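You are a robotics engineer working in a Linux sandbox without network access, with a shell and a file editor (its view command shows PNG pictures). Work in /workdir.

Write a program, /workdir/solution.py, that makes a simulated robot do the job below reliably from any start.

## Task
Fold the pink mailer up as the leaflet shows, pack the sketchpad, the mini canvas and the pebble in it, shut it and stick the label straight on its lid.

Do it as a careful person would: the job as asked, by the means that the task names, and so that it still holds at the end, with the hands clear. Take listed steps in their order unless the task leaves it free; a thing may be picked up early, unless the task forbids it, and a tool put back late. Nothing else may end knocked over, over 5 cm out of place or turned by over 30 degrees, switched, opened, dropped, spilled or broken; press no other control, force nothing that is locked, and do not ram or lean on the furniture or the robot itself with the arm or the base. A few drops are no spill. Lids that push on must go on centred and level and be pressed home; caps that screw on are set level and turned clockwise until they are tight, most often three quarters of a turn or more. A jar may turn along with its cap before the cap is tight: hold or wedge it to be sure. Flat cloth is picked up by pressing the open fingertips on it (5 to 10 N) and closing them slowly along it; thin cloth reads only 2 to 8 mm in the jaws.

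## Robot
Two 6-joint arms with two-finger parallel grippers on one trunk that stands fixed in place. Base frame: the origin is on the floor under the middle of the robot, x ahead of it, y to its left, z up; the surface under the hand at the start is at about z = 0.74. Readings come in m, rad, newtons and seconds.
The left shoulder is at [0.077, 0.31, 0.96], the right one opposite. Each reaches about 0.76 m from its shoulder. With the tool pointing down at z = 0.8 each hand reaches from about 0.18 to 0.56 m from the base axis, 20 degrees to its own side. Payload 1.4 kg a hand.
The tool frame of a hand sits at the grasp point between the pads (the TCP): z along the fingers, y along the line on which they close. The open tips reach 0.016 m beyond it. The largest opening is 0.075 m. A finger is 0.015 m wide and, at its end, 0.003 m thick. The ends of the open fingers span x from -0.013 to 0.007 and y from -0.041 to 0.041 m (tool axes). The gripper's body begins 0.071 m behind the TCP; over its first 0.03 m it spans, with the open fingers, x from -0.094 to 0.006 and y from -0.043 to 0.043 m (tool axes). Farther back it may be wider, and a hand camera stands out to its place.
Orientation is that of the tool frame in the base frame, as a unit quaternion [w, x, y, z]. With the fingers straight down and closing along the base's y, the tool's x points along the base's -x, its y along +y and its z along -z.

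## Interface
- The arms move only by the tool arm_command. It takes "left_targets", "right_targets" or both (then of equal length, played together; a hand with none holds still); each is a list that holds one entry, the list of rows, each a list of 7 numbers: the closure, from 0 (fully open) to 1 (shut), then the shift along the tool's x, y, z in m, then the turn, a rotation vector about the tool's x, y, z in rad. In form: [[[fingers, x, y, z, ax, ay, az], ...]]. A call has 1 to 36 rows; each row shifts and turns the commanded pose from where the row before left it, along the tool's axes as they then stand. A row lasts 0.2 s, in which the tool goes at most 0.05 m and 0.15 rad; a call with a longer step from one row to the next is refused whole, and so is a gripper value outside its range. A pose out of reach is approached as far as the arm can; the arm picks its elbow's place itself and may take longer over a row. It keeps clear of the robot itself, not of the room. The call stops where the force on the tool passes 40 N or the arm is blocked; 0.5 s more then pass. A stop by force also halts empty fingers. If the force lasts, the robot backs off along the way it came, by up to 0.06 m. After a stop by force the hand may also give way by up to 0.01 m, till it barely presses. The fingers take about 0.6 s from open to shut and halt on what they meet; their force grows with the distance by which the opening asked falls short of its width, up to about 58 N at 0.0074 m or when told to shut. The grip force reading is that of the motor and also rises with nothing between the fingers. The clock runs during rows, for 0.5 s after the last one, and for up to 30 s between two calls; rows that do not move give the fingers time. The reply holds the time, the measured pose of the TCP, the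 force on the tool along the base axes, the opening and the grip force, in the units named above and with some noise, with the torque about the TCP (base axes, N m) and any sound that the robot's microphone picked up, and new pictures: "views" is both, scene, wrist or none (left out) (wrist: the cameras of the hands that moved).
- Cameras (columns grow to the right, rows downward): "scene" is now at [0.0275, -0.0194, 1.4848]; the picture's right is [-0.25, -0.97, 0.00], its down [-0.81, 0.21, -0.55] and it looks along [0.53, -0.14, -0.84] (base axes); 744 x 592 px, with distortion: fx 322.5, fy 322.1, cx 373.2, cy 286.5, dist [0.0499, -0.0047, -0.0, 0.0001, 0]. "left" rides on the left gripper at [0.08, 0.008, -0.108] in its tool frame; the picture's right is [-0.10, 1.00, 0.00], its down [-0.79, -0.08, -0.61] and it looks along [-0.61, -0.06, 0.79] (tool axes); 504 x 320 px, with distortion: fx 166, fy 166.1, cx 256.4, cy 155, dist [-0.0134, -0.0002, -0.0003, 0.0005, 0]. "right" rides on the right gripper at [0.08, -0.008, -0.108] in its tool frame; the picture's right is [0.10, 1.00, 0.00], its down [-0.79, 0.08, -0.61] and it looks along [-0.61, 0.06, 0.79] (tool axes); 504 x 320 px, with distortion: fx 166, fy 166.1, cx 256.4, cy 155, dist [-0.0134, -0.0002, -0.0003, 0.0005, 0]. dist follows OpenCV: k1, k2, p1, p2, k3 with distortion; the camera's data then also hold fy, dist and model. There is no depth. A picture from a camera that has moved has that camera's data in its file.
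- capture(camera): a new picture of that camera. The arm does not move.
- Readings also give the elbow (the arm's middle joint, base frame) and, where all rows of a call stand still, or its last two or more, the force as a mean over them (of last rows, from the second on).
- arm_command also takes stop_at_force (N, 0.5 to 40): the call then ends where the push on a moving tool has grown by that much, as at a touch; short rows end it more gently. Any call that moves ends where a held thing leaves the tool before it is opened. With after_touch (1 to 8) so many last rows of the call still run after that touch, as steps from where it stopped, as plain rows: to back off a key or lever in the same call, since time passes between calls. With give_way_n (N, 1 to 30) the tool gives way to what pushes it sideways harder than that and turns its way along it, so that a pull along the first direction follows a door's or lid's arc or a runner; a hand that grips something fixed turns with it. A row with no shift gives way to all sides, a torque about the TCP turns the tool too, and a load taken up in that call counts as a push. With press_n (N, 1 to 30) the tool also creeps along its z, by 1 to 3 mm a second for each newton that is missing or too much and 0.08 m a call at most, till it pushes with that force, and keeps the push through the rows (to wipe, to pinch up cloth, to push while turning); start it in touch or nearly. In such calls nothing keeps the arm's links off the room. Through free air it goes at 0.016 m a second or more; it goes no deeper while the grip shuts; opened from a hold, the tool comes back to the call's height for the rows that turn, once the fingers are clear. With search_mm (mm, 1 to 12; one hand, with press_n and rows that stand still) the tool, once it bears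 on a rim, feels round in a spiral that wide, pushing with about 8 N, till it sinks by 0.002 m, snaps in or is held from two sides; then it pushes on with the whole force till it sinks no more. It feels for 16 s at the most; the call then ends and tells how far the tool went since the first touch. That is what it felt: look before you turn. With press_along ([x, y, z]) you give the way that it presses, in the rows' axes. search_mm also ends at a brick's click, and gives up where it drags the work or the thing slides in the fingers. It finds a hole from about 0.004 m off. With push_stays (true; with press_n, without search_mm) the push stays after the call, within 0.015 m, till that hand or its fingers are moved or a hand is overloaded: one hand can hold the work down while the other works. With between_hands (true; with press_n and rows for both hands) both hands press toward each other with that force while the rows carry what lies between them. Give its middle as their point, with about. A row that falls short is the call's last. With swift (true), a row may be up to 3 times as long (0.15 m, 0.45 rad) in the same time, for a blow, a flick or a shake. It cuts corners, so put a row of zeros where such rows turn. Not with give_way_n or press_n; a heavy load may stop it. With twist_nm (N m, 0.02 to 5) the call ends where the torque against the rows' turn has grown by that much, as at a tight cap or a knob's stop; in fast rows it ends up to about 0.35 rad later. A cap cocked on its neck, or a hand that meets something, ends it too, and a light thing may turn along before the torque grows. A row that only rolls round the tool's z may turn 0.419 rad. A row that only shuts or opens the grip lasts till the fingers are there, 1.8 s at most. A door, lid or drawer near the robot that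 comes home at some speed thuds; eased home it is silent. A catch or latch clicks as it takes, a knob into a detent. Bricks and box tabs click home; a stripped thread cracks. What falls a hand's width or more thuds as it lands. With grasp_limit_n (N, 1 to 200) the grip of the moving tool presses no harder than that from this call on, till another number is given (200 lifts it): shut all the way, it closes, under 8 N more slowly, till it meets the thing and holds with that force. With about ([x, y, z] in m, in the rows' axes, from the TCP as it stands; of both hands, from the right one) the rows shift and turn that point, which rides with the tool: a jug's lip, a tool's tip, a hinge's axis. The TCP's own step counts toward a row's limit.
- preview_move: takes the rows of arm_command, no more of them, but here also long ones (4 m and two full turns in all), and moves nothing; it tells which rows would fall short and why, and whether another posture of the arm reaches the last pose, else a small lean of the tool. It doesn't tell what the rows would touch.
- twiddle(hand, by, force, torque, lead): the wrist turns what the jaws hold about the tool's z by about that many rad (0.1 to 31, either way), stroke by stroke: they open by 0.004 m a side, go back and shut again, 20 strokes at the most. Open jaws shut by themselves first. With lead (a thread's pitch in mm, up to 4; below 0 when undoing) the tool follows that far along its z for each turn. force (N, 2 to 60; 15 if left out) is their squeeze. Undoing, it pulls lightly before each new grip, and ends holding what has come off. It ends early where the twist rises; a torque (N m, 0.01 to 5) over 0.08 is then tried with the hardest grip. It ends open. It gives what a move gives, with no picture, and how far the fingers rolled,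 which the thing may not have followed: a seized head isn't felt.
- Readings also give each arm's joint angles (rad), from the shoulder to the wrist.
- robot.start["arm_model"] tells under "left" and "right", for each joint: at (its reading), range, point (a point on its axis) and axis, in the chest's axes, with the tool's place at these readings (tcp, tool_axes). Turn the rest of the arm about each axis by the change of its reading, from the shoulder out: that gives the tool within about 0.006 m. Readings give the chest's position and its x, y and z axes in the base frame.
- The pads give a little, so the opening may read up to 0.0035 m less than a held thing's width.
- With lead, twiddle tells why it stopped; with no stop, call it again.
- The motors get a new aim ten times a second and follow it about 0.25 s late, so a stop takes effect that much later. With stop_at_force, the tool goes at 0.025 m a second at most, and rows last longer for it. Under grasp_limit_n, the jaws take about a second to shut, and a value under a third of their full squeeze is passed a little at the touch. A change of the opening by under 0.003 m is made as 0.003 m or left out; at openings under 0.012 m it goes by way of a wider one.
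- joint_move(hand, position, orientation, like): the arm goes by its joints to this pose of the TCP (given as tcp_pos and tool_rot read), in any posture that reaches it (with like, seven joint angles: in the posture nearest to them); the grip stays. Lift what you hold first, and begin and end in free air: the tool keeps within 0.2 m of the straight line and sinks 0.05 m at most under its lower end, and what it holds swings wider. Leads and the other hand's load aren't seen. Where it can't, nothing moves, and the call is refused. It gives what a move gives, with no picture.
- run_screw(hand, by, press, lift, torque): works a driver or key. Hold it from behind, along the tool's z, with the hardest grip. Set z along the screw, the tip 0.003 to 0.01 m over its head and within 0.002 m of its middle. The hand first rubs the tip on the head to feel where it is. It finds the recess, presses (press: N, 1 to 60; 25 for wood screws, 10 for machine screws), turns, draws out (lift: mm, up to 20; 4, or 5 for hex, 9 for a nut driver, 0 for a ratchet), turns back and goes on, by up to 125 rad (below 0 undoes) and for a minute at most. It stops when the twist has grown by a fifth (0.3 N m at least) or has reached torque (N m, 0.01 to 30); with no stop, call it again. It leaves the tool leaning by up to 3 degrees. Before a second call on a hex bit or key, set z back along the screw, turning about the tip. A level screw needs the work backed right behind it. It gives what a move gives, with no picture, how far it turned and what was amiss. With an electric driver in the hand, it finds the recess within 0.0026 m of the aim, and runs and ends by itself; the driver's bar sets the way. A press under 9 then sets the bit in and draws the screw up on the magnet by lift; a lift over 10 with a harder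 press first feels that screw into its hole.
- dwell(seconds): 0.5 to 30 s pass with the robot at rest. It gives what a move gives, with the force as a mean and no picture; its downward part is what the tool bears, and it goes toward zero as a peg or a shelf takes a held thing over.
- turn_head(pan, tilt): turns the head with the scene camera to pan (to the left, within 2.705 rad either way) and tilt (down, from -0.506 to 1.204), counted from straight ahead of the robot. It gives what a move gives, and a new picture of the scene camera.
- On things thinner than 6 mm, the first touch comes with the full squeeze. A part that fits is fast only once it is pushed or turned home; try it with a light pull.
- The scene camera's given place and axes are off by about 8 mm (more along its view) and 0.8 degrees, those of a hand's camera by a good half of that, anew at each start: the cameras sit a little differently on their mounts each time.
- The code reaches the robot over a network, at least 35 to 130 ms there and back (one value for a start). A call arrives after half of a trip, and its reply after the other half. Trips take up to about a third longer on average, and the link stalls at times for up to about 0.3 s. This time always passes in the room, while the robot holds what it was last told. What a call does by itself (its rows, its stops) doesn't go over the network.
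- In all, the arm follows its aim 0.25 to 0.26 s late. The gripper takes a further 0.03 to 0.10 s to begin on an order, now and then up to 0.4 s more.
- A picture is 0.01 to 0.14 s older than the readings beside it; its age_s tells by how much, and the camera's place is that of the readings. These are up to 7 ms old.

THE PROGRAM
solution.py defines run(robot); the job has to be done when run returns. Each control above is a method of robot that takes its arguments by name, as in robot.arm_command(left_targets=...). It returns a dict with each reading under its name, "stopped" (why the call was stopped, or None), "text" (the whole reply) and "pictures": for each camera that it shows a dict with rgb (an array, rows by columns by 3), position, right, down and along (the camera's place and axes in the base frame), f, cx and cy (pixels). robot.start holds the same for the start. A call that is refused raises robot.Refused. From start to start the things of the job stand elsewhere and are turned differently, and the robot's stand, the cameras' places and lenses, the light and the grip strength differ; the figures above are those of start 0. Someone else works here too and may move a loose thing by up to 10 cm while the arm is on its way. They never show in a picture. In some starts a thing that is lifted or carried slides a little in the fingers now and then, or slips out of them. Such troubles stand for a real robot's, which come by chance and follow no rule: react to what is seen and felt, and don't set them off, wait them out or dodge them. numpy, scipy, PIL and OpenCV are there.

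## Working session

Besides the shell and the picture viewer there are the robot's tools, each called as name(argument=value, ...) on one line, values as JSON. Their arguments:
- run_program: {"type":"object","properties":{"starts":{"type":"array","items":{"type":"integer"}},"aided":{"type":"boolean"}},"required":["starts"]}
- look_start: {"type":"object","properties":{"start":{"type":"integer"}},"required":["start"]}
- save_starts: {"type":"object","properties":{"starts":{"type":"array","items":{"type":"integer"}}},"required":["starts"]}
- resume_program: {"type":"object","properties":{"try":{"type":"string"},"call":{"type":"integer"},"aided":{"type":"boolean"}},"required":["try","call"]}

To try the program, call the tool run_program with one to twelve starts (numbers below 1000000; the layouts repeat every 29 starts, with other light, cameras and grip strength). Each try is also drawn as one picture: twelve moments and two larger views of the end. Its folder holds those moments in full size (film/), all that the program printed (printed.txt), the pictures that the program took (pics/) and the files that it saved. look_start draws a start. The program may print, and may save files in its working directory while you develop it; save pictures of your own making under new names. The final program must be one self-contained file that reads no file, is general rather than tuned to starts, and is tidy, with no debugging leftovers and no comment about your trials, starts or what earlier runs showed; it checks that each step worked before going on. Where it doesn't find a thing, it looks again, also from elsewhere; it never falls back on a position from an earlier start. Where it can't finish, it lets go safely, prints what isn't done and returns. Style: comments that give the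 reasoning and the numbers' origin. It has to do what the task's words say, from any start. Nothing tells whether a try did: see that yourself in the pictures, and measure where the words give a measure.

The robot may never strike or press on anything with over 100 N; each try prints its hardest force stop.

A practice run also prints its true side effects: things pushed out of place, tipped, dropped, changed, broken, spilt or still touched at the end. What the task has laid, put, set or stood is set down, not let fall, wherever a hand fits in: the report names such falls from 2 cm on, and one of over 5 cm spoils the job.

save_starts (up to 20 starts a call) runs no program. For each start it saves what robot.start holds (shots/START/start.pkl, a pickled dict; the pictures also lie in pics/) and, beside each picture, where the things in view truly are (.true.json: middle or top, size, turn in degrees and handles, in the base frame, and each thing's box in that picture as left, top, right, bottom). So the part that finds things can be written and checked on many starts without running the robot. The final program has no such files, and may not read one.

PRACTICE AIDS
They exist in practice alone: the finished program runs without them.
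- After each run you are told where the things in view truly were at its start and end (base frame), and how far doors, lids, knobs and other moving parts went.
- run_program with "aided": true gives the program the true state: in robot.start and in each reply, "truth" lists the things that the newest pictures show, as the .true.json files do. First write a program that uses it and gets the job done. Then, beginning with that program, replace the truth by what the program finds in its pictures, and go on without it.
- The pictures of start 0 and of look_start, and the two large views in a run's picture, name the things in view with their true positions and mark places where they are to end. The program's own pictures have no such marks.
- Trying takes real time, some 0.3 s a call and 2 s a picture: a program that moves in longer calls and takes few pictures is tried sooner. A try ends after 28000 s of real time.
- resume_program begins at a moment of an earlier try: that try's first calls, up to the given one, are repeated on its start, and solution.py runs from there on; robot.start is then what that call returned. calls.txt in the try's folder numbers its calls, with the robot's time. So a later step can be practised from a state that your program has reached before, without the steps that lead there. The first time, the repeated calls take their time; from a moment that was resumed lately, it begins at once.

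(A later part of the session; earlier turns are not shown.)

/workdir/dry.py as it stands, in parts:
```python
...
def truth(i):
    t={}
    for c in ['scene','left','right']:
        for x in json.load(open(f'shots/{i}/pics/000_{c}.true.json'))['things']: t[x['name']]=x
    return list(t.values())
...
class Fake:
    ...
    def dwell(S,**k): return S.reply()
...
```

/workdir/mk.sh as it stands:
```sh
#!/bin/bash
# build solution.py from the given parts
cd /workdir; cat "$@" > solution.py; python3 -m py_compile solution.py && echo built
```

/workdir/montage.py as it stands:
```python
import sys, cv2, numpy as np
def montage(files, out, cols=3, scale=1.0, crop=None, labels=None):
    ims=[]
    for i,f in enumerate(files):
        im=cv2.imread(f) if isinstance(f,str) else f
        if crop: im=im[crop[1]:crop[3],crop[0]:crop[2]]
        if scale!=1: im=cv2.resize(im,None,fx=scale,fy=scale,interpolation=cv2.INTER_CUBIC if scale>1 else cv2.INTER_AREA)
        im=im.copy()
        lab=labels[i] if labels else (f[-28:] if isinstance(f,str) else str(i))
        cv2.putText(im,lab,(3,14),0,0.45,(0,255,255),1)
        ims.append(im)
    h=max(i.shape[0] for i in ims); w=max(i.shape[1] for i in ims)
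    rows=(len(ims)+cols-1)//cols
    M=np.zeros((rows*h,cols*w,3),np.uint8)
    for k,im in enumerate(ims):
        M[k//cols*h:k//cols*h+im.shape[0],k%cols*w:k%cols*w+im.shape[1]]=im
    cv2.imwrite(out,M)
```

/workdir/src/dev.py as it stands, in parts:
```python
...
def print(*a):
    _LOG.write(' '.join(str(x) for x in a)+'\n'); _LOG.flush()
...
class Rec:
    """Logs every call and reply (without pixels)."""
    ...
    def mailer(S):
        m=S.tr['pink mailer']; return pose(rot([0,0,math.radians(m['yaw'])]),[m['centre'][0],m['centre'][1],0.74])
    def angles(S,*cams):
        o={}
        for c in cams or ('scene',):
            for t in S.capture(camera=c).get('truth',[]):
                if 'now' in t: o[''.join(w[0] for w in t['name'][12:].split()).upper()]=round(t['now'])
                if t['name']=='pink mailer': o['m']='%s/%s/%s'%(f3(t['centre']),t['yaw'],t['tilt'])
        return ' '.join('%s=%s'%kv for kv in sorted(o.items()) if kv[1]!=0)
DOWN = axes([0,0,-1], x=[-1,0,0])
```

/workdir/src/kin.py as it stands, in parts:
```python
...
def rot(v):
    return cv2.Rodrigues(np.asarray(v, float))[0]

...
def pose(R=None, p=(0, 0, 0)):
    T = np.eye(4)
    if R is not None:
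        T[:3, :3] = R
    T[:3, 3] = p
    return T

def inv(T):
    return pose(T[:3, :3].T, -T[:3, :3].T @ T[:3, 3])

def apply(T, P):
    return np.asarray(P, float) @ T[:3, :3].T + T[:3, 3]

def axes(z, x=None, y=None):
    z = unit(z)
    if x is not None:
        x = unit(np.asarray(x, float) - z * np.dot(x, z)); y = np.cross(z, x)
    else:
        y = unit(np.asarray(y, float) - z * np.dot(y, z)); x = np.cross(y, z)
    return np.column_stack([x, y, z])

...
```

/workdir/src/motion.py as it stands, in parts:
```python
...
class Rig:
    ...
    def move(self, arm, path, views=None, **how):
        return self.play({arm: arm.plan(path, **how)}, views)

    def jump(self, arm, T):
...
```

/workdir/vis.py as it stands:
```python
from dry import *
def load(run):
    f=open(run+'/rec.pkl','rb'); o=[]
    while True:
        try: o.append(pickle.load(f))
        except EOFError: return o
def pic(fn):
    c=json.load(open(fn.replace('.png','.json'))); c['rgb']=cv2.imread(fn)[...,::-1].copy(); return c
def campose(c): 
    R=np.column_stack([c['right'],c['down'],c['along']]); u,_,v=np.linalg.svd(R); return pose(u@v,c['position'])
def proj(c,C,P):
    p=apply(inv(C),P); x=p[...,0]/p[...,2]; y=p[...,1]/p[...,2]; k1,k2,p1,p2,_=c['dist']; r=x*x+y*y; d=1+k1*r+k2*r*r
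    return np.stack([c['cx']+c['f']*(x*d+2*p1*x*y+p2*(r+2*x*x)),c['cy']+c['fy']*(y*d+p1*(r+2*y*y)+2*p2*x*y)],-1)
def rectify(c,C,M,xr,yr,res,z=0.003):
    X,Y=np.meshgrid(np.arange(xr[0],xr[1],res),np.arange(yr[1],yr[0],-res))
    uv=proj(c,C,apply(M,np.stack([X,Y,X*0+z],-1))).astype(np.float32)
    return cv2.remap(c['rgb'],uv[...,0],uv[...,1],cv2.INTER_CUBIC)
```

run_program(starts=[4], aided=true)

```text
start 4: the program ran to its end; ended at 78 s after 50 calls; force stops 0; side effects: mailer is still touched; picture: runs/013_start4/film.png
truly, at the start (base frame, m): pink mailer middle [0.463, -0.244, 0.741], turned -112.0 degrees; sketchpad middle [0.675, 0.225, 0.754], turned -151.0 degrees; pink mailer inside top [0.466, -0.245, 0.743], turned -112.0 degrees; mini canvas middle [0.626, 0.148, 0.754], turned 125.0 degrees; pebble middle [0.584, 0.216, 0.755], turned -59.0 degrees; label middle [0.494, 0.114, 0.821], turned 121.0 degrees; pink mailer front wall middle [0.379, -0.21, 0.741], turned to 0.0 degrees (shut 90.0, open 0.0); pink mailer left front ear middle [0.424, -0.103, 0.741], turned to -0.0 degrees (shut 90.0, open 0.0); pink mailer right front ear middle [0.336, -0.318, 0.741], turned to -0.0 degrees (shut 90.0, open 0.0); label feeder middle [0.459, 0.093, 0.783], turned 121.0 degrees; pink mailer left outer wall middle [0.51, -0.128, 0.741], turned to -0.0 degrees (shut 90.0, open 0.0); pink mailer left wall top middle [0.523, -0.096, 0.741], turned to 0.0 degrees (shut 90.0, open 0.0); pink mailer left inner wall middle [0.536, -0.064, 0.741], turned to 0.0 degrees (shut 90.0, open 0.0); pink mailer right outer wall middle [0.415, -0.36, 0.741], turned to -0.0 degrees (shut 90.0, open 0.0); pink mailer right wall top middle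 [0.402, -0.392, 0.741], turned to 0.0 degrees (shut 90.0, open 0.0); pink mailer back wall middle [0.546, -0.278, 0.741], turned to -0.0 degrees (shut 90.0, open 0.0)
truly, at the end (base frame, m): pink mailer middle [0.461, -0.243, 0.741], turned -112.0 degrees; sketchpad middle [0.675, 0.225, 0.754], turned -151.0 degrees; pink mailer inside top [0.464, -0.245, 0.743], turned -112.0 degrees; mini canvas middle [0.626, 0.148, 0.754], turned 125.0 degrees; label middle [0.494, 0.114, 0.821], turned 121.0 degrees; pink mailer left outer wall middle [0.507, -0.127, 0.741], turned to 0.0 degrees (shut 90.0, open 0.0); pink mailer left front ear middle [0.421, -0.102, 0.742], turned to 0.0 degrees (shut 90.0, open 0.0); pink mailer left wall top middle [0.52, -0.095, 0.742], turned to -0.0 degrees (shut 90.0, open 0.0); pink mailer right front ear middle [0.334, -0.318, 0.742], turned to -0.0 degrees (shut 90.0, open 0.0); pink mailer front wall middle [0.377, -0.21, 0.742], turned to 0.0 degrees (shut 90.0, open 0.0); pink mailer left inner wall middle [0.533, -0.063, 0.742], turned to -0.0 degrees (shut 90.0, open 0.0); pink mailer left back ear middle [0.587, -0.169, 0.741], turned to 0.0 degrees (shut 90.0, open 0.0); pink mailer back wall middle [0.545, -0.277, 0.742], turned to -0.0 degrees (shut 90.0, open 0.0); pink mailer right outer wall middle [0.414, -0.359, 0.742], turned to -0.0 degrees (shut 90.0, open 0.0); pink mailer right wall top middle [0.401, -0.392, 0.742], turned to -0.0 degrees (shut 90.0, open 0.0); pink mailer right inner wall middle [0.388, -0.423, 0.742], turned to -0.0 degrees (shut 90.0, open 0.0)
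truly, parts that move: pink mailer front wall turns from 90 (shut) to 0 (open) degrees: 0 at the start, 0 to 0 on the way, 0 at the end; pink mailer left front ear turns from 90 (shut) to 0 (open) degrees: -0 at the start, -0 to -0 on the way, 0 at the end; pink mailer right front ear turns from 90 (shut) to 0 (open) degrees: -0 at the start, -0 to -0 on the way, -0 at the end; pink mailer left outer wall turns from 90 (shut) to 0 (open) degrees: -0 at the start, -0 to -0 on the way, 0 at the end; pink mailer left wall top turns from 90 (shut) to 0 (open) degrees: 0 at the start, 0 to 0 on the way, -0 at the end; pink mailer left inner wall turns from 90 (shut) to 0 (open) degrees: 0 at the start, 0 to 0 on the way, -0 at the end; pink mailer right outer wall turns from 90 (shut) to 0 (open) degrees: -0 at the start, -0 to -0 on the way, -0 at the end; pink mailer right wall top turns from 90 (shut) to 0 (open) degrees: 0 at the start, 0 to 0 on the way, -0 at the end
```

```bash
cd /workdir; cat runs/013_start4/log.txt; ls runs/013_start4/pics
```

```text
 . l 1.4 [359 200 902] e [-1 0 2] [-0 -0 0] F [-1 -0 0] o [-1 1 -0] g75 
 . r 2.7 [364 -351 905] e [4 -1 5] [-0 -1 -0] F [-1 1 -0] o [-1 -0 0] g75 
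 . r 3.6 [355 -400 900] e [-5 0 -0] [-0 0 -0] F [-2 1 -0] o [-1 0 1] g0 
 . l 4.8 [359 200 901] e [-1 0 1] [-0 -0 -0] F [-1 1 1] o [-1 0 -0] g0 
 . l 8.2 [479 -172 791] e [-3 -2 1] [-0 0 -0] F [-0 0 1] o [-1 0 1] g0 
 . l 9.6 [483 -176 766] e [2 -6 12] [-1 -1 0] F [-1 2 2] o [-0 0 -1] g0 
 . l 10.4 [483 -177 764] e [1 -7 10] [-1 -1 0] F [-2 1 4] o [-2 0 -0] g0 
 . l 11.2 [482 -176 762] e [0 -7 9] [-1 -1 0] F [-2 2 7] o [-1 0 -0] g0 
 . l 12.7 [450 -163 763] e [1 -7 9] [-2 -1 0] F [3 -2 5] o [-2 -0 -0] g0 
 . l 13.5 [451 -162 762] e [2 -6 9] [-2 -1 0] F [0 -1 7] o [-0 -0 0] g0 
m=[461 -244 741]/-112.0/0
 . r 16.3 [280 -234 805] e [-0 2 -1] [-0 0 -0] F [-1 -0 0] o [1 -2 6] g0 
 . r 18.3 [278 -235 739] e [-2 1 -1] [-0 0 0] F [-0 0 0] o [0 -1 7] g0 
 . r 19.2 [309 -238 743] e [16 3 4] [0 -4 0] F [-1 0 1] o [2 -1 6] g0 
 . r 20.4 [308 -240 759] e [13 1 3] [0 -3 0] F [-0 1 -1] o [2 -1 7] g0 
m=[461 -244 741]/-112.0/0
 . r 21.7 [314 -242 775] e [14 1 4] [0 -3 0] F [-0 1 -0] o [1 0 6] g0 
m=[461 -244 741]/-112.0/0
 . r 23.0 [323 -247 790] e [13 1 5] [0 -3 0] F [-1 1 -2] o [0 -1 6] g0 
m=[461 -244 741]/-112.0/0
 . r 24.2 [331 -255 776] e [2 0 0] [0 -0 -0] F [-2 -0 -0] o [1 0 7] g0 
 . r 25.7 [291 -242 760] e [-1 -1 0] [-0 0 -0] F [-0 0 0] o [0 -1 6] g0 
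-0.085 0.02 m=[461 -243 741]/-112.0/0 -> m=[461 -243 741]/-112.0/0
 . r 27.9 [343 -261 775] e [-0 1 -1] [0 -0 -0] F [-1 -0 0] o [0 -2 6] g0 
 . r 29.6 [289 -244 758] e [-3 -3 -2] [-0 0 -0] F [1 0 -2] o [2 -1 7] g0 
-0.07 0.02 m=[461 -243 741]/-112.0/0 -> m=[461 -243 741]/-112.0/0
 . r 32.0 [352 -265 781] e [-0 -0 -0] [0 -0 -0] F [-1 -0 -0] o [1 -1 7] g0 
 . r 33.9 [290 -242 758] e [-2 -1 -2] [0 0 -0] F [1 0 -0] o [2 -1 6] g0 
-0.06 0.025 m=[461 -243 741]/-112.0/0 -> m=[461 -243 741]/-112.0/0
 . r 36.8 [367 -271 786] e [0 -0 -0] [-0 -0 -0] F [-1 -0 -1] o [0 -2 7] g0 
 . r 39.1 [292 -241 759] e [-0 -1 -1] [-0 0 -0] F [1 0 0] o [1 -1 7] g0 
-0.045 0.03 m=[461 -243 741]/-112.0/0 -> m=[461 -243 741]/-112.0/0
 . r 42.5 [381 -274 785] e [0 2 -1] [-0 -0 -0] F [-1 -0 1] o [1 -1 7] g0 
 . r 45.0 [290 -241 760] e [-3 -0 0] [-0 0 0] F [2 0 0] o [1 -1 6] g0 
-0.03 0.03 m=[461 -243 741]/-112.0/0 -> m=[461 -243 741]/-112.0/0
 . r 48.5 [394 -282 775] e [-1 -0 -1] [0 0 -0] F [-2 -0 0] o [2 -1 6] g0 
 . r 51.1 [291 -241 759] e [-1 -1 -1] [0 0 0] F [2 0 -1] o [2 -2 6] g0 
-0.015 0.02 m=[461 -243 741]/-112.0/0 -> m=[461 -243 741]/-112.0/0
 . r 54.8 [399 -284 767] e [-0 -1 -1] [0 0 0] F [-1 1 -1] o [2 -1 7] g0 
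 . r 57.5 [291 -242 758] e [-1 -2 -2] [-0 1 0] F [1 0 -0] o [2 0 7] g0 
-0.01 0.012 m=[461 -243 741]/-112.0/0 -> m=[461 -243 741]/-112.0/0
m=[461 -243 741]/-112.0/0
000_left.json
000_left.png
000_right.json
000_right.png
000_scene.json
000_scene.png
013_scene.json
013_scene.png
016_right.json
016_right.png
018_right.json
018_right.png
019_right.json
019_right.png
020_right.json
020_right.png
021_right.json
021_right.png
022_right.json
022_right.png
023_right.json
023_right.png
025_right.json
025_right.png
028_right.json
028_right.png
030_right.json
030_right.png
033_right.json
033_right.png
035_right.json
035_right.png
037_right.json
037_right.png
040_right.json
040_right.png
042_right.json
042_right.png
045_right.json
045_right.png
047_right.json
047_right.png
050_right.json
050_right.png
052_right.json
052_right.png
055_right.json
055_right.png
057_right.json
057_right.png
060_scene.json
060_scene.png
```

View /workdir/runs/013_start4/film.png

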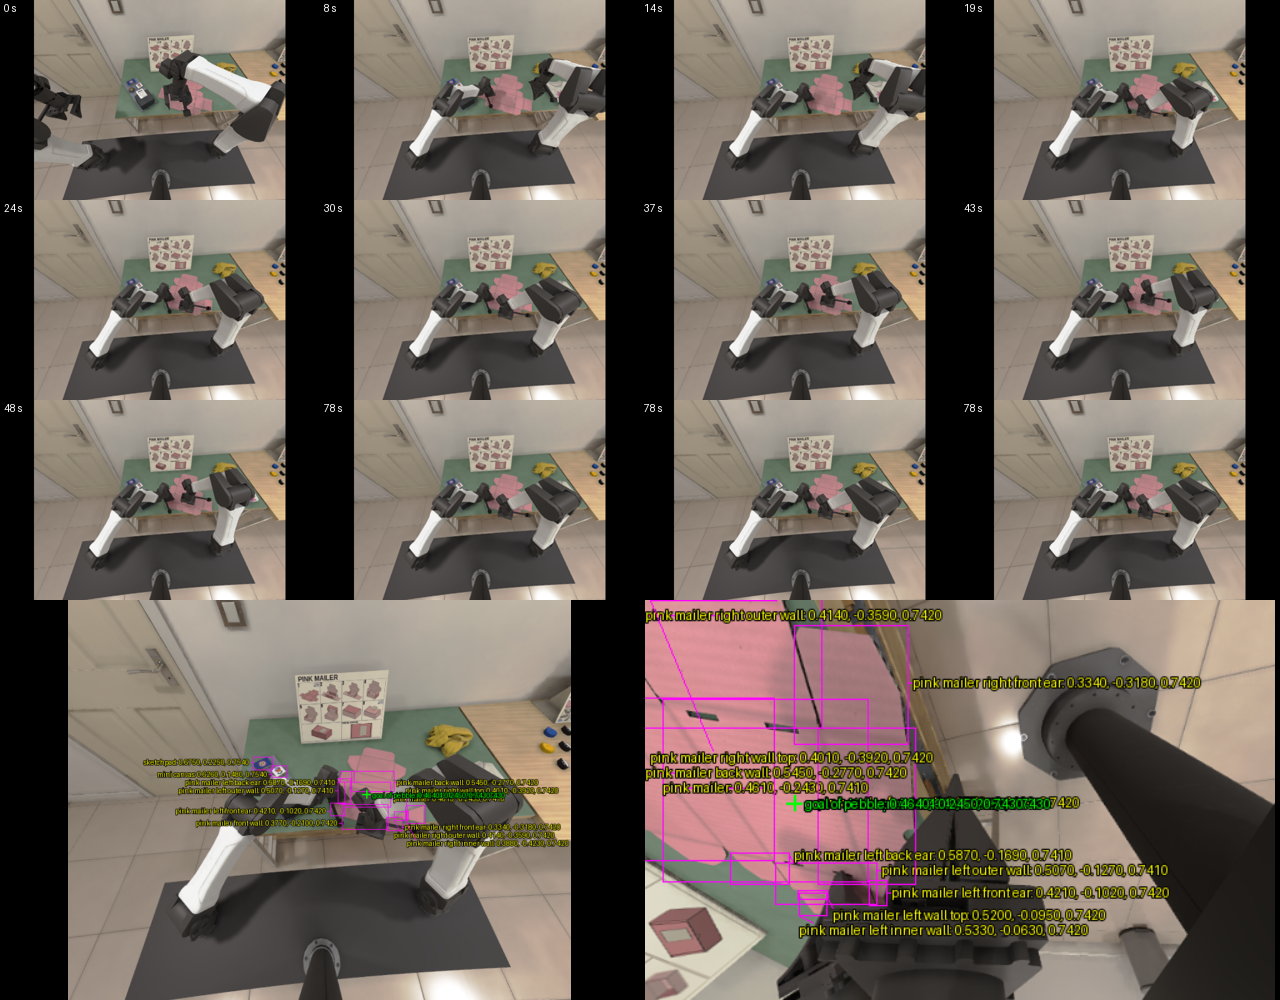

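```bash
cd /workdir; cat > exp.py <<'E'
def run(robot):
    robot=Rec(robot); G=Rig(robot); L,Rt=G.arms; M=robot.mailer(); R=M[:3,:3]
    G.jump(L,pose(DOWN,[0.36,0.2,0.9])); G.jump(Rt,pose(DOWN,[0.36,-0.35,0.9]))
    G.move(Rt,pose(DOWN,[0.36,-0.3,0.9]),grip=1); G.move(L,L.aim,grip=1)
    V=lambda p: pose(DOWN,apply(M,p)+[0,0,.016])
    G.move(Rt,V([0,.03,.03])); G.move(Rt,V([0,.03,.003]),speed=.05)
    G.move(Rt,V([0,.03,.003]),push=[0,0,-6])
    G.move(Rt,V([0,-.03,.003]),push=R@[0,-2.5,-6],speed=.04)
    G.move(Rt,V([0,-.03,.003])); G.move(Rt,V([0,-.03,.06]))
    G.move(Rt,pose(DOWN,[0.33,-0.42,0.9]))
    print(robot.angles())
    if robot.fake: M=M@pose(None,[0,-.05,0])
    else: M=robot.mailer()
    R=M[:3,:3]
    Rh=axes([0.7,-0.9,-1], x=[-1,0,0])
    P=lambda p: pose(Rh,apply(M,p)-Rh[:,2]*.016)
    G.move(L,P([-.06,-.0,.04])); G.move(L,P([-.06,-.0,.003]),speed=.05)
    for f in (3,6): G.move(L,P([-.06,-.0,.003]),push=[0,0,-f])
    print(robot.angles())
    def T(y,z,tilt=5):
        a=math.radians(tilt)
        Rl=axes(R@[0,math.sin(a),-math.cos(a)], x=R@[1,0,0])
        return pose(Rl,apply(M,[0.06,y,z])-Rl@[0,0,0.016])
    G.move(Rt,T(-.138,.05)); G.move(Rt,[T(-.138,-.016)],speed=.05)
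    G.move(Rt,T(-.125,-.016),push=R@[0,1.5,0],speed=.04,views='wrist')
    c=lambda a: (math.cos(math.radians(a)),math.sin(math.radians(a)))
    for a in (15,30,45):
        G.move(Rt,T(-.062-.063*c(a)[0],.063*c(a)[1]-.016),push=R@[0,1.5,0],speed=.04); print(robot.angles('right'))
    for y,z in ((-0.1,0.02),(-0.085,0.02),(-0.07,0.02),(-0.06,0.025),(-0.045,0.03),(-0.03,0.03),(-0.015,0.02),(-0.01,0.012)):
        G.move(Rt,T(y,z),speed=.04)
        a=robot.angles('right')
        G.move(Rt,T(-0.125,0.004),speed=.06)
        print(y,z,a,'->',robot.angles('right'))
    robot.dwell(seconds=20); print(robot.angles())
E
./mk.sh src/kin.py src/motion.py src/dev.py exp.py; python3 dry.py 4 | grep -E "FAIL|BODY|ARMS|tight|Error"
```

```text
built
```

run_program(starts=[4], aided=true)

```text
start 4: the program ran to its end; ended at 88 s after 60 calls; force stops 0; side effects: mailer is still touched; picture: runs/014_start4/film.png
truly, at the start (base frame, m): pink mailer middle [0.463, -0.244, 0.741], turned -112.0 degrees; sketchpad middle [0.675, 0.225, 0.754], turned -151.0 degrees; pink mailer inside top [0.466, -0.245, 0.743], turned -112.0 degrees; mini canvas middle [0.626, 0.148, 0.754], turned 125.0 degrees; pebble middle [0.584, 0.216, 0.755], turned -59.0 degrees; label middle [0.494, 0.114, 0.821], turned 121.0 degrees; pink mailer front wall middle [0.379, -0.21, 0.741], turned to 0.0 degrees (shut 90.0, open 0.0); pink mailer left front ear middle [0.424, -0.103, 0.741], turned to -0.0 degrees (shut 90.0, open 0.0); pink mailer right front ear middle [0.336, -0.318, 0.741], turned to -0.0 degrees (shut 90.0, open 0.0); label feeder middle [0.459, 0.093, 0.783], turned 121.0 degrees; pink mailer left outer wall middle [0.51, -0.128, 0.741],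 turned to -0.0 degrees (shut 90.0, open 0.0); pink mailer left wall top middle [0.523, -0.096, 0.741], turned to 0.0 degrees (shut 90.0, open 0.0); pink mailer left inner wall middle [0.536, -0.064, 0.741], turned to 0.0 degrees (shut 90.0, open 0.0); pink mailer right outer wall middle [0.415, -0.36, 0.741], turned to -0.0 degrees (shut 90.0, open 0.0); pink mailer right wall top middle [0.402, -0.392, 0.741], turned to 0.0 degrees (shut 90.0, open 0.0); pink mailer back wall middle [0.546, -0.278, 0.741], turned to -0.0 degrees (shut 90.0, open 0.0)
truly, at the end (base frame, m): pink mailer middle [0.435, -0.236, 0.741], turned -112.0 degrees; sketchpad middle [0.675, 0.225, 0.754], turned -151.0 degrees; pink mailer inside top [0.439, -0.237, 0.743], turned -112.0 degrees; mini canvas middle [0.626, 0.148, 0.754], turned 125.0 degrees; label middle [0.494, 0.114, 0.821], turned 121.0 degrees; pink mailer left outer wall middle [0.482, -0.12, 0.741], turned to 0.0 degrees (shut 90.0, open 0.0); pink mailer left front ear middle [0.396, -0.094, 0.742], turned to 0.0 degrees (shut 90.0, open 0.0); pink mailer right front ear middle [0.309, -0.31, 0.742], turned to -0.0 degrees (shut 90.0, open 0.0); pink mailer left wall top middle [0.495, -0.087, 0.742], turned to 0.0 degrees (shut 90.0, open 0.0); pink mailer front wall middle [0.351, -0.202, 0.742], turned to 0.1 degrees (shut 90.0, open 0.0); pink mailer left inner wall middle [0.508, -0.056, 0.742], turned to 0.0 degrees (shut 90.0, open 0.0); pink mailer left back ear middle [0.561, -0.162, 0.742], turned to 0.1 degrees (shut 90.0, open 0.0); pink mailer back wall middle [0.519, -0.27, 0.742], turned to 0.0 degrees (shut 90.0, open 0.0); pink mailer right outer wall middle [0.388, -0.351, 0.742], turned to 0.0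 degrees (shut 90.0, open 0.0); pink mailer right wall top middle [0.375, -0.384, 0.742], turned to -0.0 degrees (shut 90.0, open 0.0); pink mailer right inner wall middle [0.362, -0.415, 0.742], turned to -0.0 degrees (shut 90.0, open 0.0)
truly, parts that move: pink mailer front wall turns from 90 (shut) to 0 (open) degrees: 0 at the start, 0 to 0.1 on the way, 0.1 at the end; pink mailer left front ear turns from 90 (shut) to 0 (open) degrees: -0 at the start, -0 to -0 on the way, 0 at the end; pink mailer right front ear turns from 90 (shut) to 0 (open) degrees: -0 at the start, -0 to -0 on the way, -0 at the end; pink mailer left outer wall turns from 90 (shut) to 0 (open) degrees: -0 at the start, -0 to -0 on the way, 0 at the end; pink mailer left wall top turns from 90 (shut) to 0 (open) degrees: 0 at the start, 0 to 0 on the way, 0 at the end; pink mailer left inner wall turns from 90 (shut) to 0 (open) degrees: 0 at the start, 0 to 0 on the way, 0 at the end; pink mailer right outer wall turns from 90 (shut) to 0 (open) degrees: -0 at the start, -0 to 0.1 on the way, 0 at the end; pink mailer right wall top turns from 90 (shut) to 0 (open) degrees: 0 at the start, 0 to 0 on the way, -0 at the end
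```

```bash
cd /workdir; cat runs/014_start4/log.txt
```

```text
 . l 1.4 [359 201 902] e [-1 1 2] [-0 -0 0] F [-2 -0 0] o [-1 1 -0] g75 
 . r 2.7 [364 -352 905] e [4 -2 5] [-0 -1 -0] F [-1 1 -0] o [-1 -0 -0] g75 
 . r 3.7 [357 -299 899] e [-3 1 -1] [-0 0 0] F [2 1 -0] o [-1 0 1] g0 
 . l 4.8 [359 201 900] e [-1 1 0] [-0 -0 -0] F [-0 -1 0] o [2 1 1] g0 
 . r 6.7 [491 -256 787] e [-0 -0 1] [0 -0 0] F [-2 -0 0] o [-1 0 0] g0 
 . r 7.8 [491 -256 759] e [0 -0 -0] [0 0 -0] F [-0 -0 0] o [0 1 1] g0 
 . r 8.6 [491 -256 757] e [0 -1 -2] [-0 -0 -0] F [1 -0 7] o [0 0 -0] g0 
 . r 10.8 [435 -232 758] e [-0 0 -1] [0 -0 -0] F [4 0 7] o [0 -0 -0] g0 
 . r 11.6 [436 -234 758] e [1 -2 -1] [-0 -0 -0] F [1 -0 0] o [0 -0 -0] g0 
 . r 12.6 [435 -231 815] e [-0 1 -1] [-0 0 -0] F [0 -1 -1] o [-0 0 -1] g0 
 . r 14.7 [330 -420 899] e [-0 1 -1] [-0 0 -0] F [1 -1 -0] o [-0 -0 -0] g0 
m=[434 -233 741]/-112.0/0
 . l 18.0 [431 -159 791] e [-1 1 0] [0 -0 -0] F [-1 1 1] o [1 1 0] g0 
 . l 19.4 [435 -166 766] e [4 -6 12] [-1 -1 -0] F [-1 1 1] o [1 1 0] g0 
 . l 20.2 [435 -166 764] e [3 -6 10] [-1 -1 0] F [-1 3 5] o [1 0 0] g0 
 . l 21.0 [434 -166 763] e [3 -6 9] [-1 -1 0] F [0 -1 6] o [1 0 -0] g0 
m=[435 -235 741]/-112.0/0
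 . r 23.7 [264 -229 807] e [-1 -0 1] [0 0 -0] F [-0 0 0] o [-1 0 9] g0 
 . r 25.7 [261 -231 739] e [-4 -3 -1] [0 0 0] F [-0 0 1] o [-1 0 8] g0 
 . r 26.7 [288 -233 741] e [11 0 1] [0 -2 0] F [-0 -0 0] o [0 1 8] g0 
 . r 27.9 [290 -233 759] e [11 2 2] [0 -2 0] F [0 1 -0] o [-0 1 10] g0 
m=[435 -235 741]/-112.0/0
 . r 29.1 [296 -236 773] e [11 1 2] [-0 -2 0] F [-0 0 -1] o [-1 2 8] g0 
m=[435 -235 741]/-112.0/0
 . r 30.3 [305 -240 786] e [11 1 2] [-0 -2 0] F [-0 1 -0] o [-1 0 9] g0 
m=[435 -235 741]/-112.0/0
 . r 31.4 [301 -242 775] e [1 1 -1] [0 -0 -0] F [-1 -1 1] o [-1 1 8] g0 
 . r 32.6 [274 -234 757] e [-3 -0 -3] [-0 0 0] F [-0 0 1] o [-1 1 9] g0 
-0.1 0.02 m=[435 -235 741]/-112.0/0 -> m=[435 -235 741]/-112.0/0
 . r 34.5 [314 -248 776] e [0 1 -0] [-0 0 -0] F [-0 0 -0] o [-1 2 9] g0 
 . r 36.0 [275 -235 760] e [-2 -1 -0] [-0 0 0] F [0 1 0] o [-1 1 8] g0 
-0.085 0.02 m=[435 -235 741]/-112.0/0 -> m=[435 -235 741]/-112.0/0
 . r 38.2 [327 -253 776] e [-1 1 -0] [0 0 0] F [-1 -1 0] o [0 1 9] g0 
 . r 39.9 [275 -237 759] e [-2 -3 -1] [-0 0 -0] F [1 -0 0] o [-1 2 8] g0 
-0.07 0.02 m=[435 -235 741]/-112.0/0 -> m=[435 -235 741]/-112.0/0
 . r 42.3 [338 -258 780] e [1 0 -1] [-0 -0 0] F [-2 -0 0] o [-1 1 8] g0 
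 . r 44.2 [276 -234 759] e [-1 -1 -1] [0 0 0] F [1 -0 0] o [-0 0 8] g0 
-0.06 0.025 m=[435 -235 741]/-112.0/0 -> m=[435 -235 741]/-112.0/0
 . r 47.0 [353 -262 785] e [1 1 -1] [-0 -0 -0] F [-1 -0 1] o [-0 0 8] g0 
 . r 49.3 [276 -235 760] e [-1 -1 1] [0 0 0] F [1 -0 -0] o [-0 2 8] g0 
-0.045 0.03 m=[435 -235 741]/-112.0/0 -> m=[435 -235 741]/-112.0/0
 . r 52.6 [366 -268 784] e [1 1 -2] [-0 -0 -0] F [-2 0 0] o [-1 0 9] g0 
 . r 55.1 [276 -234 760] e [-1 -0 -0] [-0 0 -0] F [1 1 -1] o [0 1 8] g0 
-0.03 0.03 m=[435 -235 741]/-112.0/0 -> m=[435 -235 741]/-112.0/0
 . r 58.6 [380 -273 774] e [1 2 -2] [-0 -0 0] F [-1 0 0] o [-1 1 8] g0 
 . r 61.3 [276 -235 759] e [-1 -1 -1] [0 0 0] F [1 0 -1] o [-0 1 9] g0 
-0.015 0.02 m=[435 -235 741]/-112.0/0 -> m=[435 -236 741]/-112.0/0
 . r 64.9 [383 -278 768] e [-1 -1 0] [-0 0 0] F [-1 -0 0] o [-0 1 8] g0 
 . r 67.6 [274 -236 760] e [-3 -2 0] [-0 0 0] F [0 -0 -0] o [-1 1 8] g0 
-0.01 0.012 m=[435 -236 741]/-112.0/0 -> m=[435 -236 741]/-112.0/0
m=[435 -236 741]/-112.0/0
```

```bash
cd /workdir; sed -n 14,24p runs/014_start4/calls.txt; cat > exp.py <<'E'
def run(robot):
    robot=Rec(robot); G=Rig(robot); L,Rt=G.arms; Rt.grip=L.grip=1
    print(robot.angles()); M=robot.mailer(); R=M[:3,:3]
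    if robot.fake: M=M@pose(None,[0,-.03,0]); G.jump(Rt,pose(DOWN,[0.33,-0.42,0.9]))
    def T(y,z,tilt=12):
        a=math.radians(tilt)
        Rl=axes(R@[0,math.sin(a),-math.cos(a)], x=R@[1,0,0])
        return pose(Rl,apply(M,[0.075,y,z])-Rl@[0,0,0.016])
    G.move(Rt,T(-.135,.05)); G.move(Rt,[T(-.135,-.025)],speed=.05)
    G.move(Rt,T(-.110,-.025),speed=.04,views='wrist')
    G.move(Rt,T(-.105,-.025),push=R@[0,1,0],speed=.04)
    c=lambda a: (math.cos(math.radians(a)),math.sin(math.radians(a)))
    for a in (10,20,30,45):
        G.move(Rt,T(-.045-.063*c(a)[0],.063*c(a)[1]-.025),push=R@[0,1,0],speed=.04); print(robot.angles('right'))
    for y,z in ((-0.09,0.015),(-0.075,0.02),(-0.06,0.025),(-0.045,0.03),(-0.03,0.03),(-0.015,0.02),(-0.0,0.012)):
        G.move(Rt,T(y,z),speed=.04)
        a=robot.angles('right')
        G.move(Rt,T(-0.118,0.004),speed=.06)
        print(y,z,a,'->',robot.angles('right'))
    robot.dwell(seconds=20); print(robot.angles('right'))
E
./mk.sh src/kin.py src/motion.py src/dev.py exp.py; python3 dry.py 4 | grep -E "FAIL|BODY|ARMS|tight|Error"
```

```text
14 19.4 s arm_command
15 20.2 s arm_command
16 21.0 s arm_command
17 21.1 s capture
18 23.7 s arm_command
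19 25.7 s arm_command
20 26.7 s arm_command
21 27.9 s arm_command
22 27.9 s capture
23 29.1 s arm_command
24 29.2 s capture
built
```

resume_program(try="014_start4", call=16, aided=true)

```text
start 4: the program ran to its end; ended at 86 s after 44 calls; force stops 0; side effects: mailer is still touched; picture: runs/015_start4/film.png
truly, at the start (base frame, m): pink mailer middle [0.463, -0.244, 0.741], turned -112.0 degrees; sketchpad middle [0.675, 0.225, 0.754], turned -151.0 degrees; pink mailer inside top [0.466, -0.245, 0.743], turned -112.0 degrees; mini canvas middle [0.626, 0.148, 0.754], turned 125.0 degrees; pebble middle [0.584, 0.216, 0.755], turned -59.0 degrees; label middle [0.494, 0.114, 0.821], turned 121.0 degrees; pink mailer front wall middle [0.379, -0.21, 0.741], turned to 0.0 degrees (shut 90.0, open 0.0); pink mailer left front ear middle [0.424, -0.103, 0.741], turned to -0.0 degrees (shut 90.0, open 0.0); pink mailer right front ear middle [0.336, -0.318, 0.741], turned to -0.0 degrees (shut 90.0, open 0.0); label feeder middle [0.459, 0.093, 0.783], turned 121.0 degrees; pink mailer left outer wall middle [0.51, -0.128, 0.741], turned to -0.0 degrees (shut 90.0, open 0.0); pink mailer left wall top middle [0.523, -0.096, 0.741], turned to 0.0 degrees (shut 90.0, open 0.0); pink mailer left inner wall middle [0.536, -0.064, 0.741], turned to 0.0 degrees (shut 90.0, open 0.0); pink mailer right outer wall middle [0.415, -0.36, 0.741], turned to -0.0 degrees (shut 90.0, open 0.0); pink mailer right wall top middle [0.402, -0.392, 0.741], turned to 0.0 degrees (shut 90.0, open 0.0); pink mailer back wall middle [0.546, -0.278, 0.741], turned to -0.0 degrees (shut 90.0, open 0.0)
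truly, at the end (base frame, m): pink mailer middle [0.435, -0.236, 0.741], turned -112.0 degrees; sketchpad middle [0.675, 0.225, 0.754], turned -151.0 degrees; pink mailer inside top [0.439, -0.237, 0.743], turned -112.0 degrees; mini canvas middle [0.626, 0.148, 0.754], turned 125.0 degrees; label middle [0.494, 0.114, 0.821], turned 121.0 degrees; pink mailer left outer wall middle [0.482, -0.12, 0.741], turned to 0.0 degrees (shut 90.0, open 0.0); pink mailer right front ear middle [0.309, -0.31, 0.742], turned to -0.0 degrees (shut 90.0, open 0.0); pink mailer left front ear middle [0.396, -0.094, 0.742], turned to 0.0 degrees (shut 90.0, open 0.0); pink mailer left wall top middle [0.495, -0.087, 0.742], turned to 0.0 degrees (shut 90.0, open 0.0); pink mailer front wall middle [0.351, -0.202, 0.742], turned to 0.1 degrees (shut 90.0, open 0.0); pink mailer left inner wall middle [0.508, -0.056, 0.742], turned to 0.0 degrees (shut 90.0, open 0.0); pink mailer left back ear middle [0.561, -0.162, 0.742], turned to 0.1 degrees (shut 90.0, open 0.0); pink mailer back wall middle [0.519, -0.27, 0.742], turned to 0.0 degrees (shut 90.0, open 0.0); pink mailer right outer wall middle [0.388, -0.351, 0.742], turned to 0.0 degrees (shut 90.0, open 0.0); pink mailer right wall top middle [0.375, -0.384, 0.742], turned to -0.0 degrees (shut 90.0, open 0.0); pink mailer right inner wall middle [0.362, -0.415, 0.742], turned to -0.0 degrees (shut 90.0, open 0.0)
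truly, parts that move: pink mailer front wall turns from 90 (shut) to 0 (open) degrees: 0 at the start, 0 to 0.1 on the way, 0.1 at the end; pink mailer left front ear turns from 90 (shut) to 0 (open) degrees: -0 at the start, -0 to -0 on the way, 0 at the end; pink mailer right front ear turns from 90 (shut) to 0 (open) degrees: -0 at the start, -0 to -0 on the way, -0 at the end; pink mailer left outer wall turns from 90 (shut) to 0 (open) degrees: -0 at the start, -0 to -0 on the way, 0 at the end; pink mailer left wall top turns from 90 (shut) to 0 (open) degrees: 0 at the start, 0 to 0 on the way, 0 at the end; pink mailer left inner wall turns from 90 (shut) to 0 (open) degrees: 0 at the start, 0 to 0 on the way, 0 at the end; pink mailer right outer wall turns from 90 (shut) to 0 (open) degrees: -0 at the start, -0 to 0.1 on the way, 0 at the end; pink mailer right wall top turns from 90 (shut) to 0 (open) degrees: 0 at the start, 0 to 0 on the way, -0 at the end
```

```bash
cd /workdir; cat $(ls -d runs/* | tail -1)/log.txt
```

```text
m=[435 -235 741]/-112.0/0
 . r 21.9 [329 -420 899] e [-1 1 -1] [0 0 0] F [-1 -0 0] o [0 0 7] g0 
 . r 24.7 [249 -242 805] e [-2 -1 -1] [-0 0 -0] F [-0 -2 1] o [-0 0 8] g0 
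 . r 26.9 [247 -245 730] e [-4 -3 -1] [-0 0 0] F [1 1 2] o [-1 0 8] g0 
 . r 28.3 [275 -251 730] e [1 0 -0] [-0 0 -0] F [-1 0 2] o [-1 2 8] g0 
 . r 29.1 [284 -252 731] e [6 0 1] [0 -1 0] F [-1 0 0] o [-1 1 8] g0 
 . r 30.0 [286 -250 744] e [9 2 2] [1 -2 -0] F [0 0 -1] o [-0 1 8] g0 
m=[435 -235 741]/-112.0/0
 . r 31.1 [286 -251 754] e [7 2 2] [0 -1 -0] F [-1 1 -1] o [-1 0 9] g0 
m=[435 -235 741]/-112.0/0
 . r 32.2 [291 -253 764] e [7 1 2] [0 -2 0] F [-0 1 -1] o [-1 2 8] g0 
m=[435 -235 741]/-112.0/0
 . r 33.5 [300 -256 776] e [7 2 1] [0 -2 0] F [1 -0 -0] o [-1 1 9] g0 
m=[435 -235 741]/-112.0/0
 . r 34.3 [291 -259 769] e [-1 -0 -2] [-0 0 0] F [0 0 1] o [-1 1 8] g0 
 . r 35.6 [263 -250 758] e [-4 -2 -2] [-0 0 -0] F [0 -0 1] o [-1 1 9] g0 
-0.09 0.015 m=[435 -235 741]/-112.0/0 -> m=[435 -235 741]/-112.0/0
 . r 37.5 [306 -264 774] e [-1 0 -2] [0 0 -0] F [-1 -0 -0] o [-0 0 9] g0 
 . r 38.9 [265 -250 759] e [-1 -2 -1] [-0 0 -0] F [1 -1 -0] o [0 1 8] g0 
-0.075 0.02 m=[435 -235 741]/-112.0/0 -> m=[435 -235 741]/-112.0/0
 . r 41.1 [322 -269 779] e [2 0 -2] [0 -0 -0] F [-0 1 0] o [-1 2 9] g0 
 . r 43.0 [264 -249 759] e [-2 -1 -1] [-0 0 -0] F [-0 0 -1] o [0 2 8] g0 
-0.06 0.025 m=[435 -235 741]/-112.0/0 -> m=[435 -235 741]/-112.0/0
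 . r 45.7 [335 -274 785] e [1 1 -1] [0 0 0] F [-2 -0 -0] o [-1 1 9] g0 
 . r 47.7 [265 -248 759] e [-2 -0 -0] [0 0 -0] F [1 -0 -0] o [-0 2 8] g0 
-0.045 0.03 m=[435 -235 741]/-112.0/0 -> m=[435 -235 741]/-112.0/0
 . r 50.8 [347 -280 784] e [-1 1 -2] [0 0 0] F [-1 -0 1] o [-1 2 8] g0 
 . r 53.0 [266 -248 760] e [-1 -0 -0] [0 0 -0] F [1 -0 -1] o [-1 1 8] g0 
-0.03 0.03 m=[435 -235 741]/-112.0/0 -> m=[435 -235 741]/-112.0/0
 . r 56.5 [363 -285 774] e [1 1 -2] [0 0 -0] F [-0 -1 -1] o [-1 1 8] g0 
 . r 59.0 [264 -248 759] e [-2 -1 -1] [0 0 0] F [0 0 -0] o [-0 1 8] g0 
-0.015 0.02 m=[435 -235 741]/-112.0/0 -> m=[435 -235 741]/-112.0/0
 . r 62.6 [376 -292 768] e [-0 -0 1] [-0 0 -0] F [-0 0 0] o [-1 1 9] g0 
 . r 65.3 [264 -251 760] e [-3 -3 0] [-0 0 0] F [1 0 -0] o [0 2 8] g0 
-0.0 0.012 m=[435 -236 741]/-112.0/0 -> m=[435 -236 741]/-112.0/0
m=[435 -236 741]/-112.0/0
```

```bash
cd /workdir; ls runs/015_start4/pics | grep png | head -8; python3 -c "
from montage import montage
import glob
f=sorted(glob.glob('runs/015_start4/pics/*right.png'))
print(f[:5])
montage(f[1:5],'m1.png',2,1.5)"
```

```text
021_scene.png
026_right.png
029_right.png
031_right.png
034_right.png
036_right.png
038_right.png
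040_right.png
['runs/015_start4/pics/026_right.png', 'runs/015_start4/pics/029_right.png', 'runs/015_start4/pics/031_right.png', 'runs/015_start4/pics/034_right.png', 'runs/015_start4/pics/036_right.png']
```

View /workdir/m1.png

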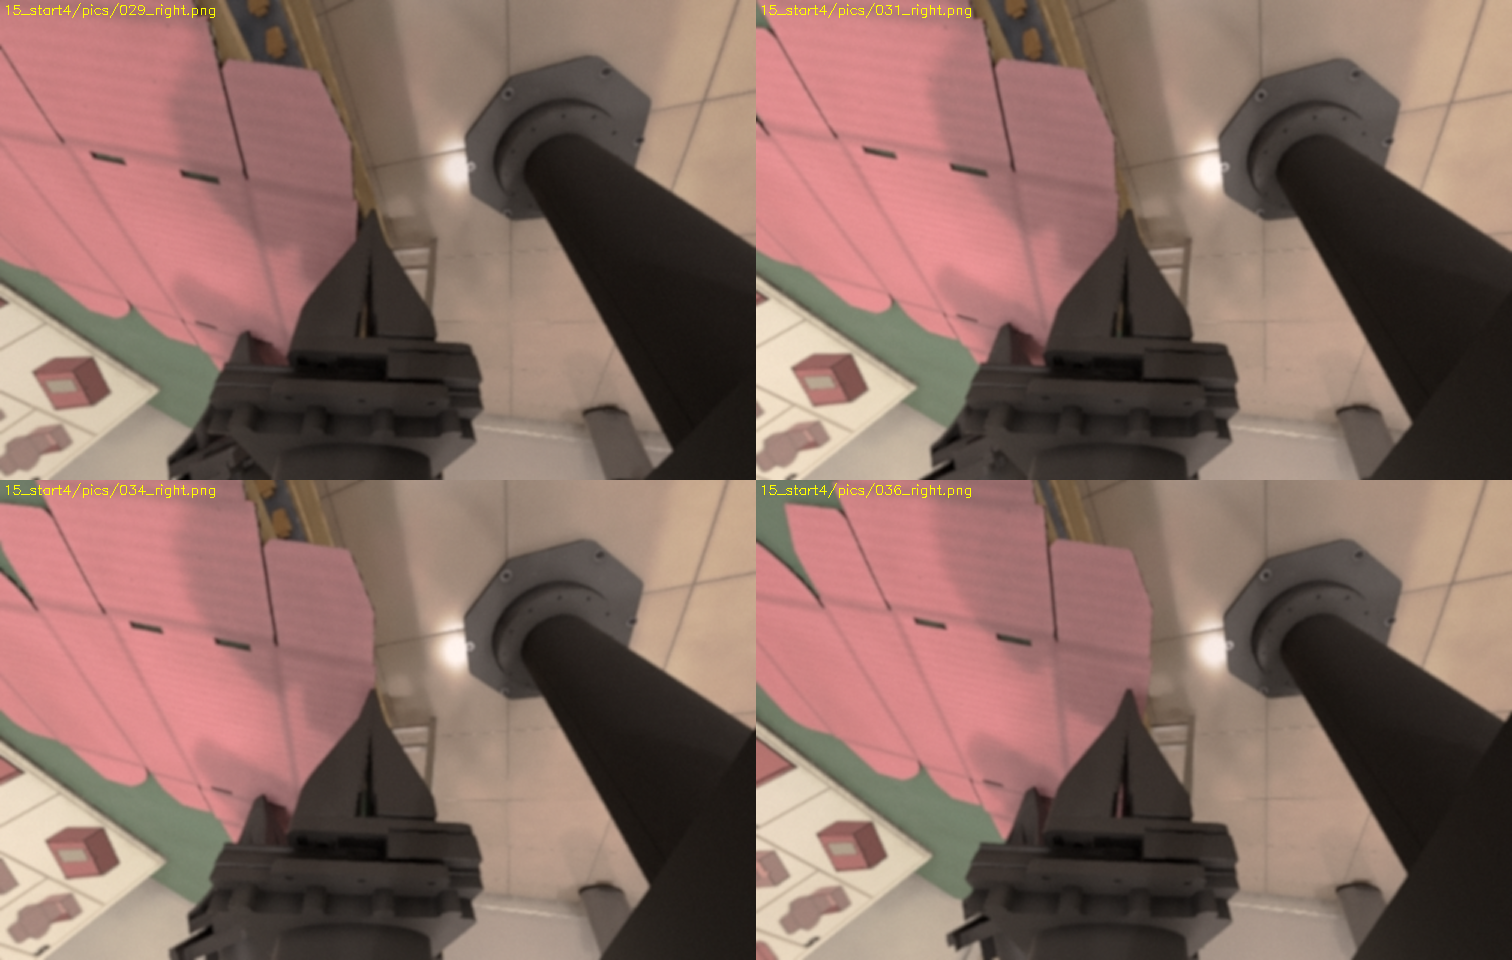

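```bash
cd /workdir; cat > an4.py <<'E'
from vis import *
import collections
D=collections.defaultdict(list)
for i in range(20):
    t={x['name']:x for x in truth(i)}
    if 'pink mailer' not in t: continue
    m=t['pink mailer']; M=pose(rot([0,0,np.radians(m['yaw'])]),[*m['centre'][:2],0.74])
    for n,x in t.items():
        if 'pivot' in x:
            D[n].append(np.r_[apply(inv(M),x['pivot']),apply(inv(M),x['centre']),M[:3,:3].T@x['axis']/1000, apply(inv(M),x['handles'][0]) if 'handles' in x else [0,0,0]]*1000)
np.set_printoptions(precision=1,suppress=True,linewidth=150)
for n,v in D.items(): print('%-20s'%n[12:],len(v),np.mean(v,0))
E
python3 an4.py; cat runs/011_start7/pics/002_scene.json; ls runs/011_start7/pics | grep png | tr '\n' ' '
```

```text
left front ear       20 [ -89.8  -91.3    1.  -116.1  -89.2    1.     0.     1.     0.  -136.8  -85.3    1. ]
left outer wall      20 [ -93.1   -0.2    1.  -124.9   -0.2    1.     0.     1.     0.     0.     0.     0. ]
front wall           20 [  0.2 -59.    1.    0.1 -90.3   1.   -1.    0.    0.    0.    0.    0. ]
left wall top        19 [-156.2   -0.1    1.  -159.9   -0.1    1.     0.     1.     0.     0.     0.     0. ]
left inner wall      15 [-163.1   -0.1    1.  -194.1   -0.1    1.     0.     1.     0.  -217.3   -0.1    1. ]
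left back ear        15 [ -90.    91.     1.  -116.2   88.9    1.    -0.     1.     0.  -136.9   85.1    1. ]
back wall            19 [-0.1 58.9  1.   0.  90.6  1.   1.  -0.   0.   0.   0.   0. ]
right front ear      17 [ 90.  -91.2   1.  116.1 -89.2   1.   -0.   -1.    0.  137.  -85.2   1. ]
right outer wall     14 [ 93.3  -0.1   1.  125.2  -0.1   1.   -0.   -1.    0.    0.    0.    0. ]
left lid wing        9 [ -82.2  177.3    1.  -105.6  179.7    1.     0.     1.     0.  -128.4  191.9    1. ]
lid                  4 [ -0.7 121.5   1.   -0.8 179.1   1.    1.    0.    0.    0.    0.    0. ]
right back ear       5 [ 89.8  91.3   1.  116.1  89.3   1.   -0.   -1.    0.  136.9  85.4   1. ]
right wall top       9 [156.5  -0.3   1.  159.8  -0.2   1.   -0.   -1.    0.    0.    0.    0. ]
right inner wall     3 [163.1  -0.3   1.  194.2  -0.5   1.   -0.   -1.    0.  217.3  -0.4   1. ]
{"position": [0.0266, 0.0163, 1.4829], "right": [0.2199, -0.9755, 0.0], "down": [-0.828, -0.1867, -0.5288], "along": [0.5158, 0.1163, -0.8488], "f": 386.4, "cx": 373.2, "cy": 286.5, "fy": 385.8, "dist": [0.0499, -0.0047, -0.0, 0.0001, 0], "model": "radial", "age_s": 0.024}000_left.png 000_right.png 000_scene.png 002_scene.png 003_scene.png 374_right.png 374_scene.png 375_right.png 375_scene.png 376_right.png 376_scene.png 377_right.png 377_scene.png 378_right.png 378_scene.png 379_right.png 379_scene.png 380_right.png 380_scene.png 381_right.png 381_scene.png 383_right.png 387_right.png 389_right.png 392_right.png 395_right.png 398_right.png 400_right.png 404_right.png 406_right.png 
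```

```bash
cd /workdir; cat > exp.py <<'E'
def run(robot):
    robot=Rec(robot); G=Rig(robot); L,Rt=G.arms; M=robot.mailer(); R=M[:3,:3]
    G.jump(L,pose(DOWN,[0.36,0.2,0.9])); G.jump(Rt,pose(DOWN,[0.36,-0.35,0.9]))
    G.move(Rt,pose(DOWN,[0.36,-0.3,0.9]),grip=0); G.move(L,L.aim,grip=1)
    V=lambda p: pose(DOWN,apply(M,p)+[0,0,.016])
    G.move(Rt,V([0,.03,.08]),views='wrist'); G.move(Rt,V([0,.03,.03]),views='wrist'); G.move(Rt,V([0,.03,.003]),speed=.05)
    G.move(Rt,V([0,.03,.003]),push=[0,0,-6],views='wrist'); print(robot.angles('right'))
    for y in (0,-.03,-.05):
        G.move(Rt,V([0,y,.003]),push=R@[0,-2.5,-6],speed=.04); print(robot.angles('right'))
    G.move(Rt,V([0,-.05,.003])); G.move(Rt,V([0,-.05,.06]))
    G.move(Rt,pose(DOWN,[0.33,-0.42,0.9]),grip=1)
    print(robot.angles())
    if robot.fake: M=M@pose(None,[0,-.07,0])
    else: M=robot.mailer()
    R=M[:3,:3]
    Rh=axes([0.7,-0.9,-1], x=[-1,0,0])
    P=lambda p: pose(Rh,apply(M,p)-Rh[:,2]*.016)
    G.move(L,P([-.06,.02,.04])); G.move(L,P([-.06,.02,.003]),speed=.05)
    for f in (3,6): G.move(L,P([-.06,.02,.003]),push=[0,0,-f])
    print(robot.angles())
E
./mk.sh src/kin.py src/motion.py src/dev.py exp.py; python3 dry.py 4 | grep -E "FAIL|BODY|ARMS|tight|Error"
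```

```text
built
```

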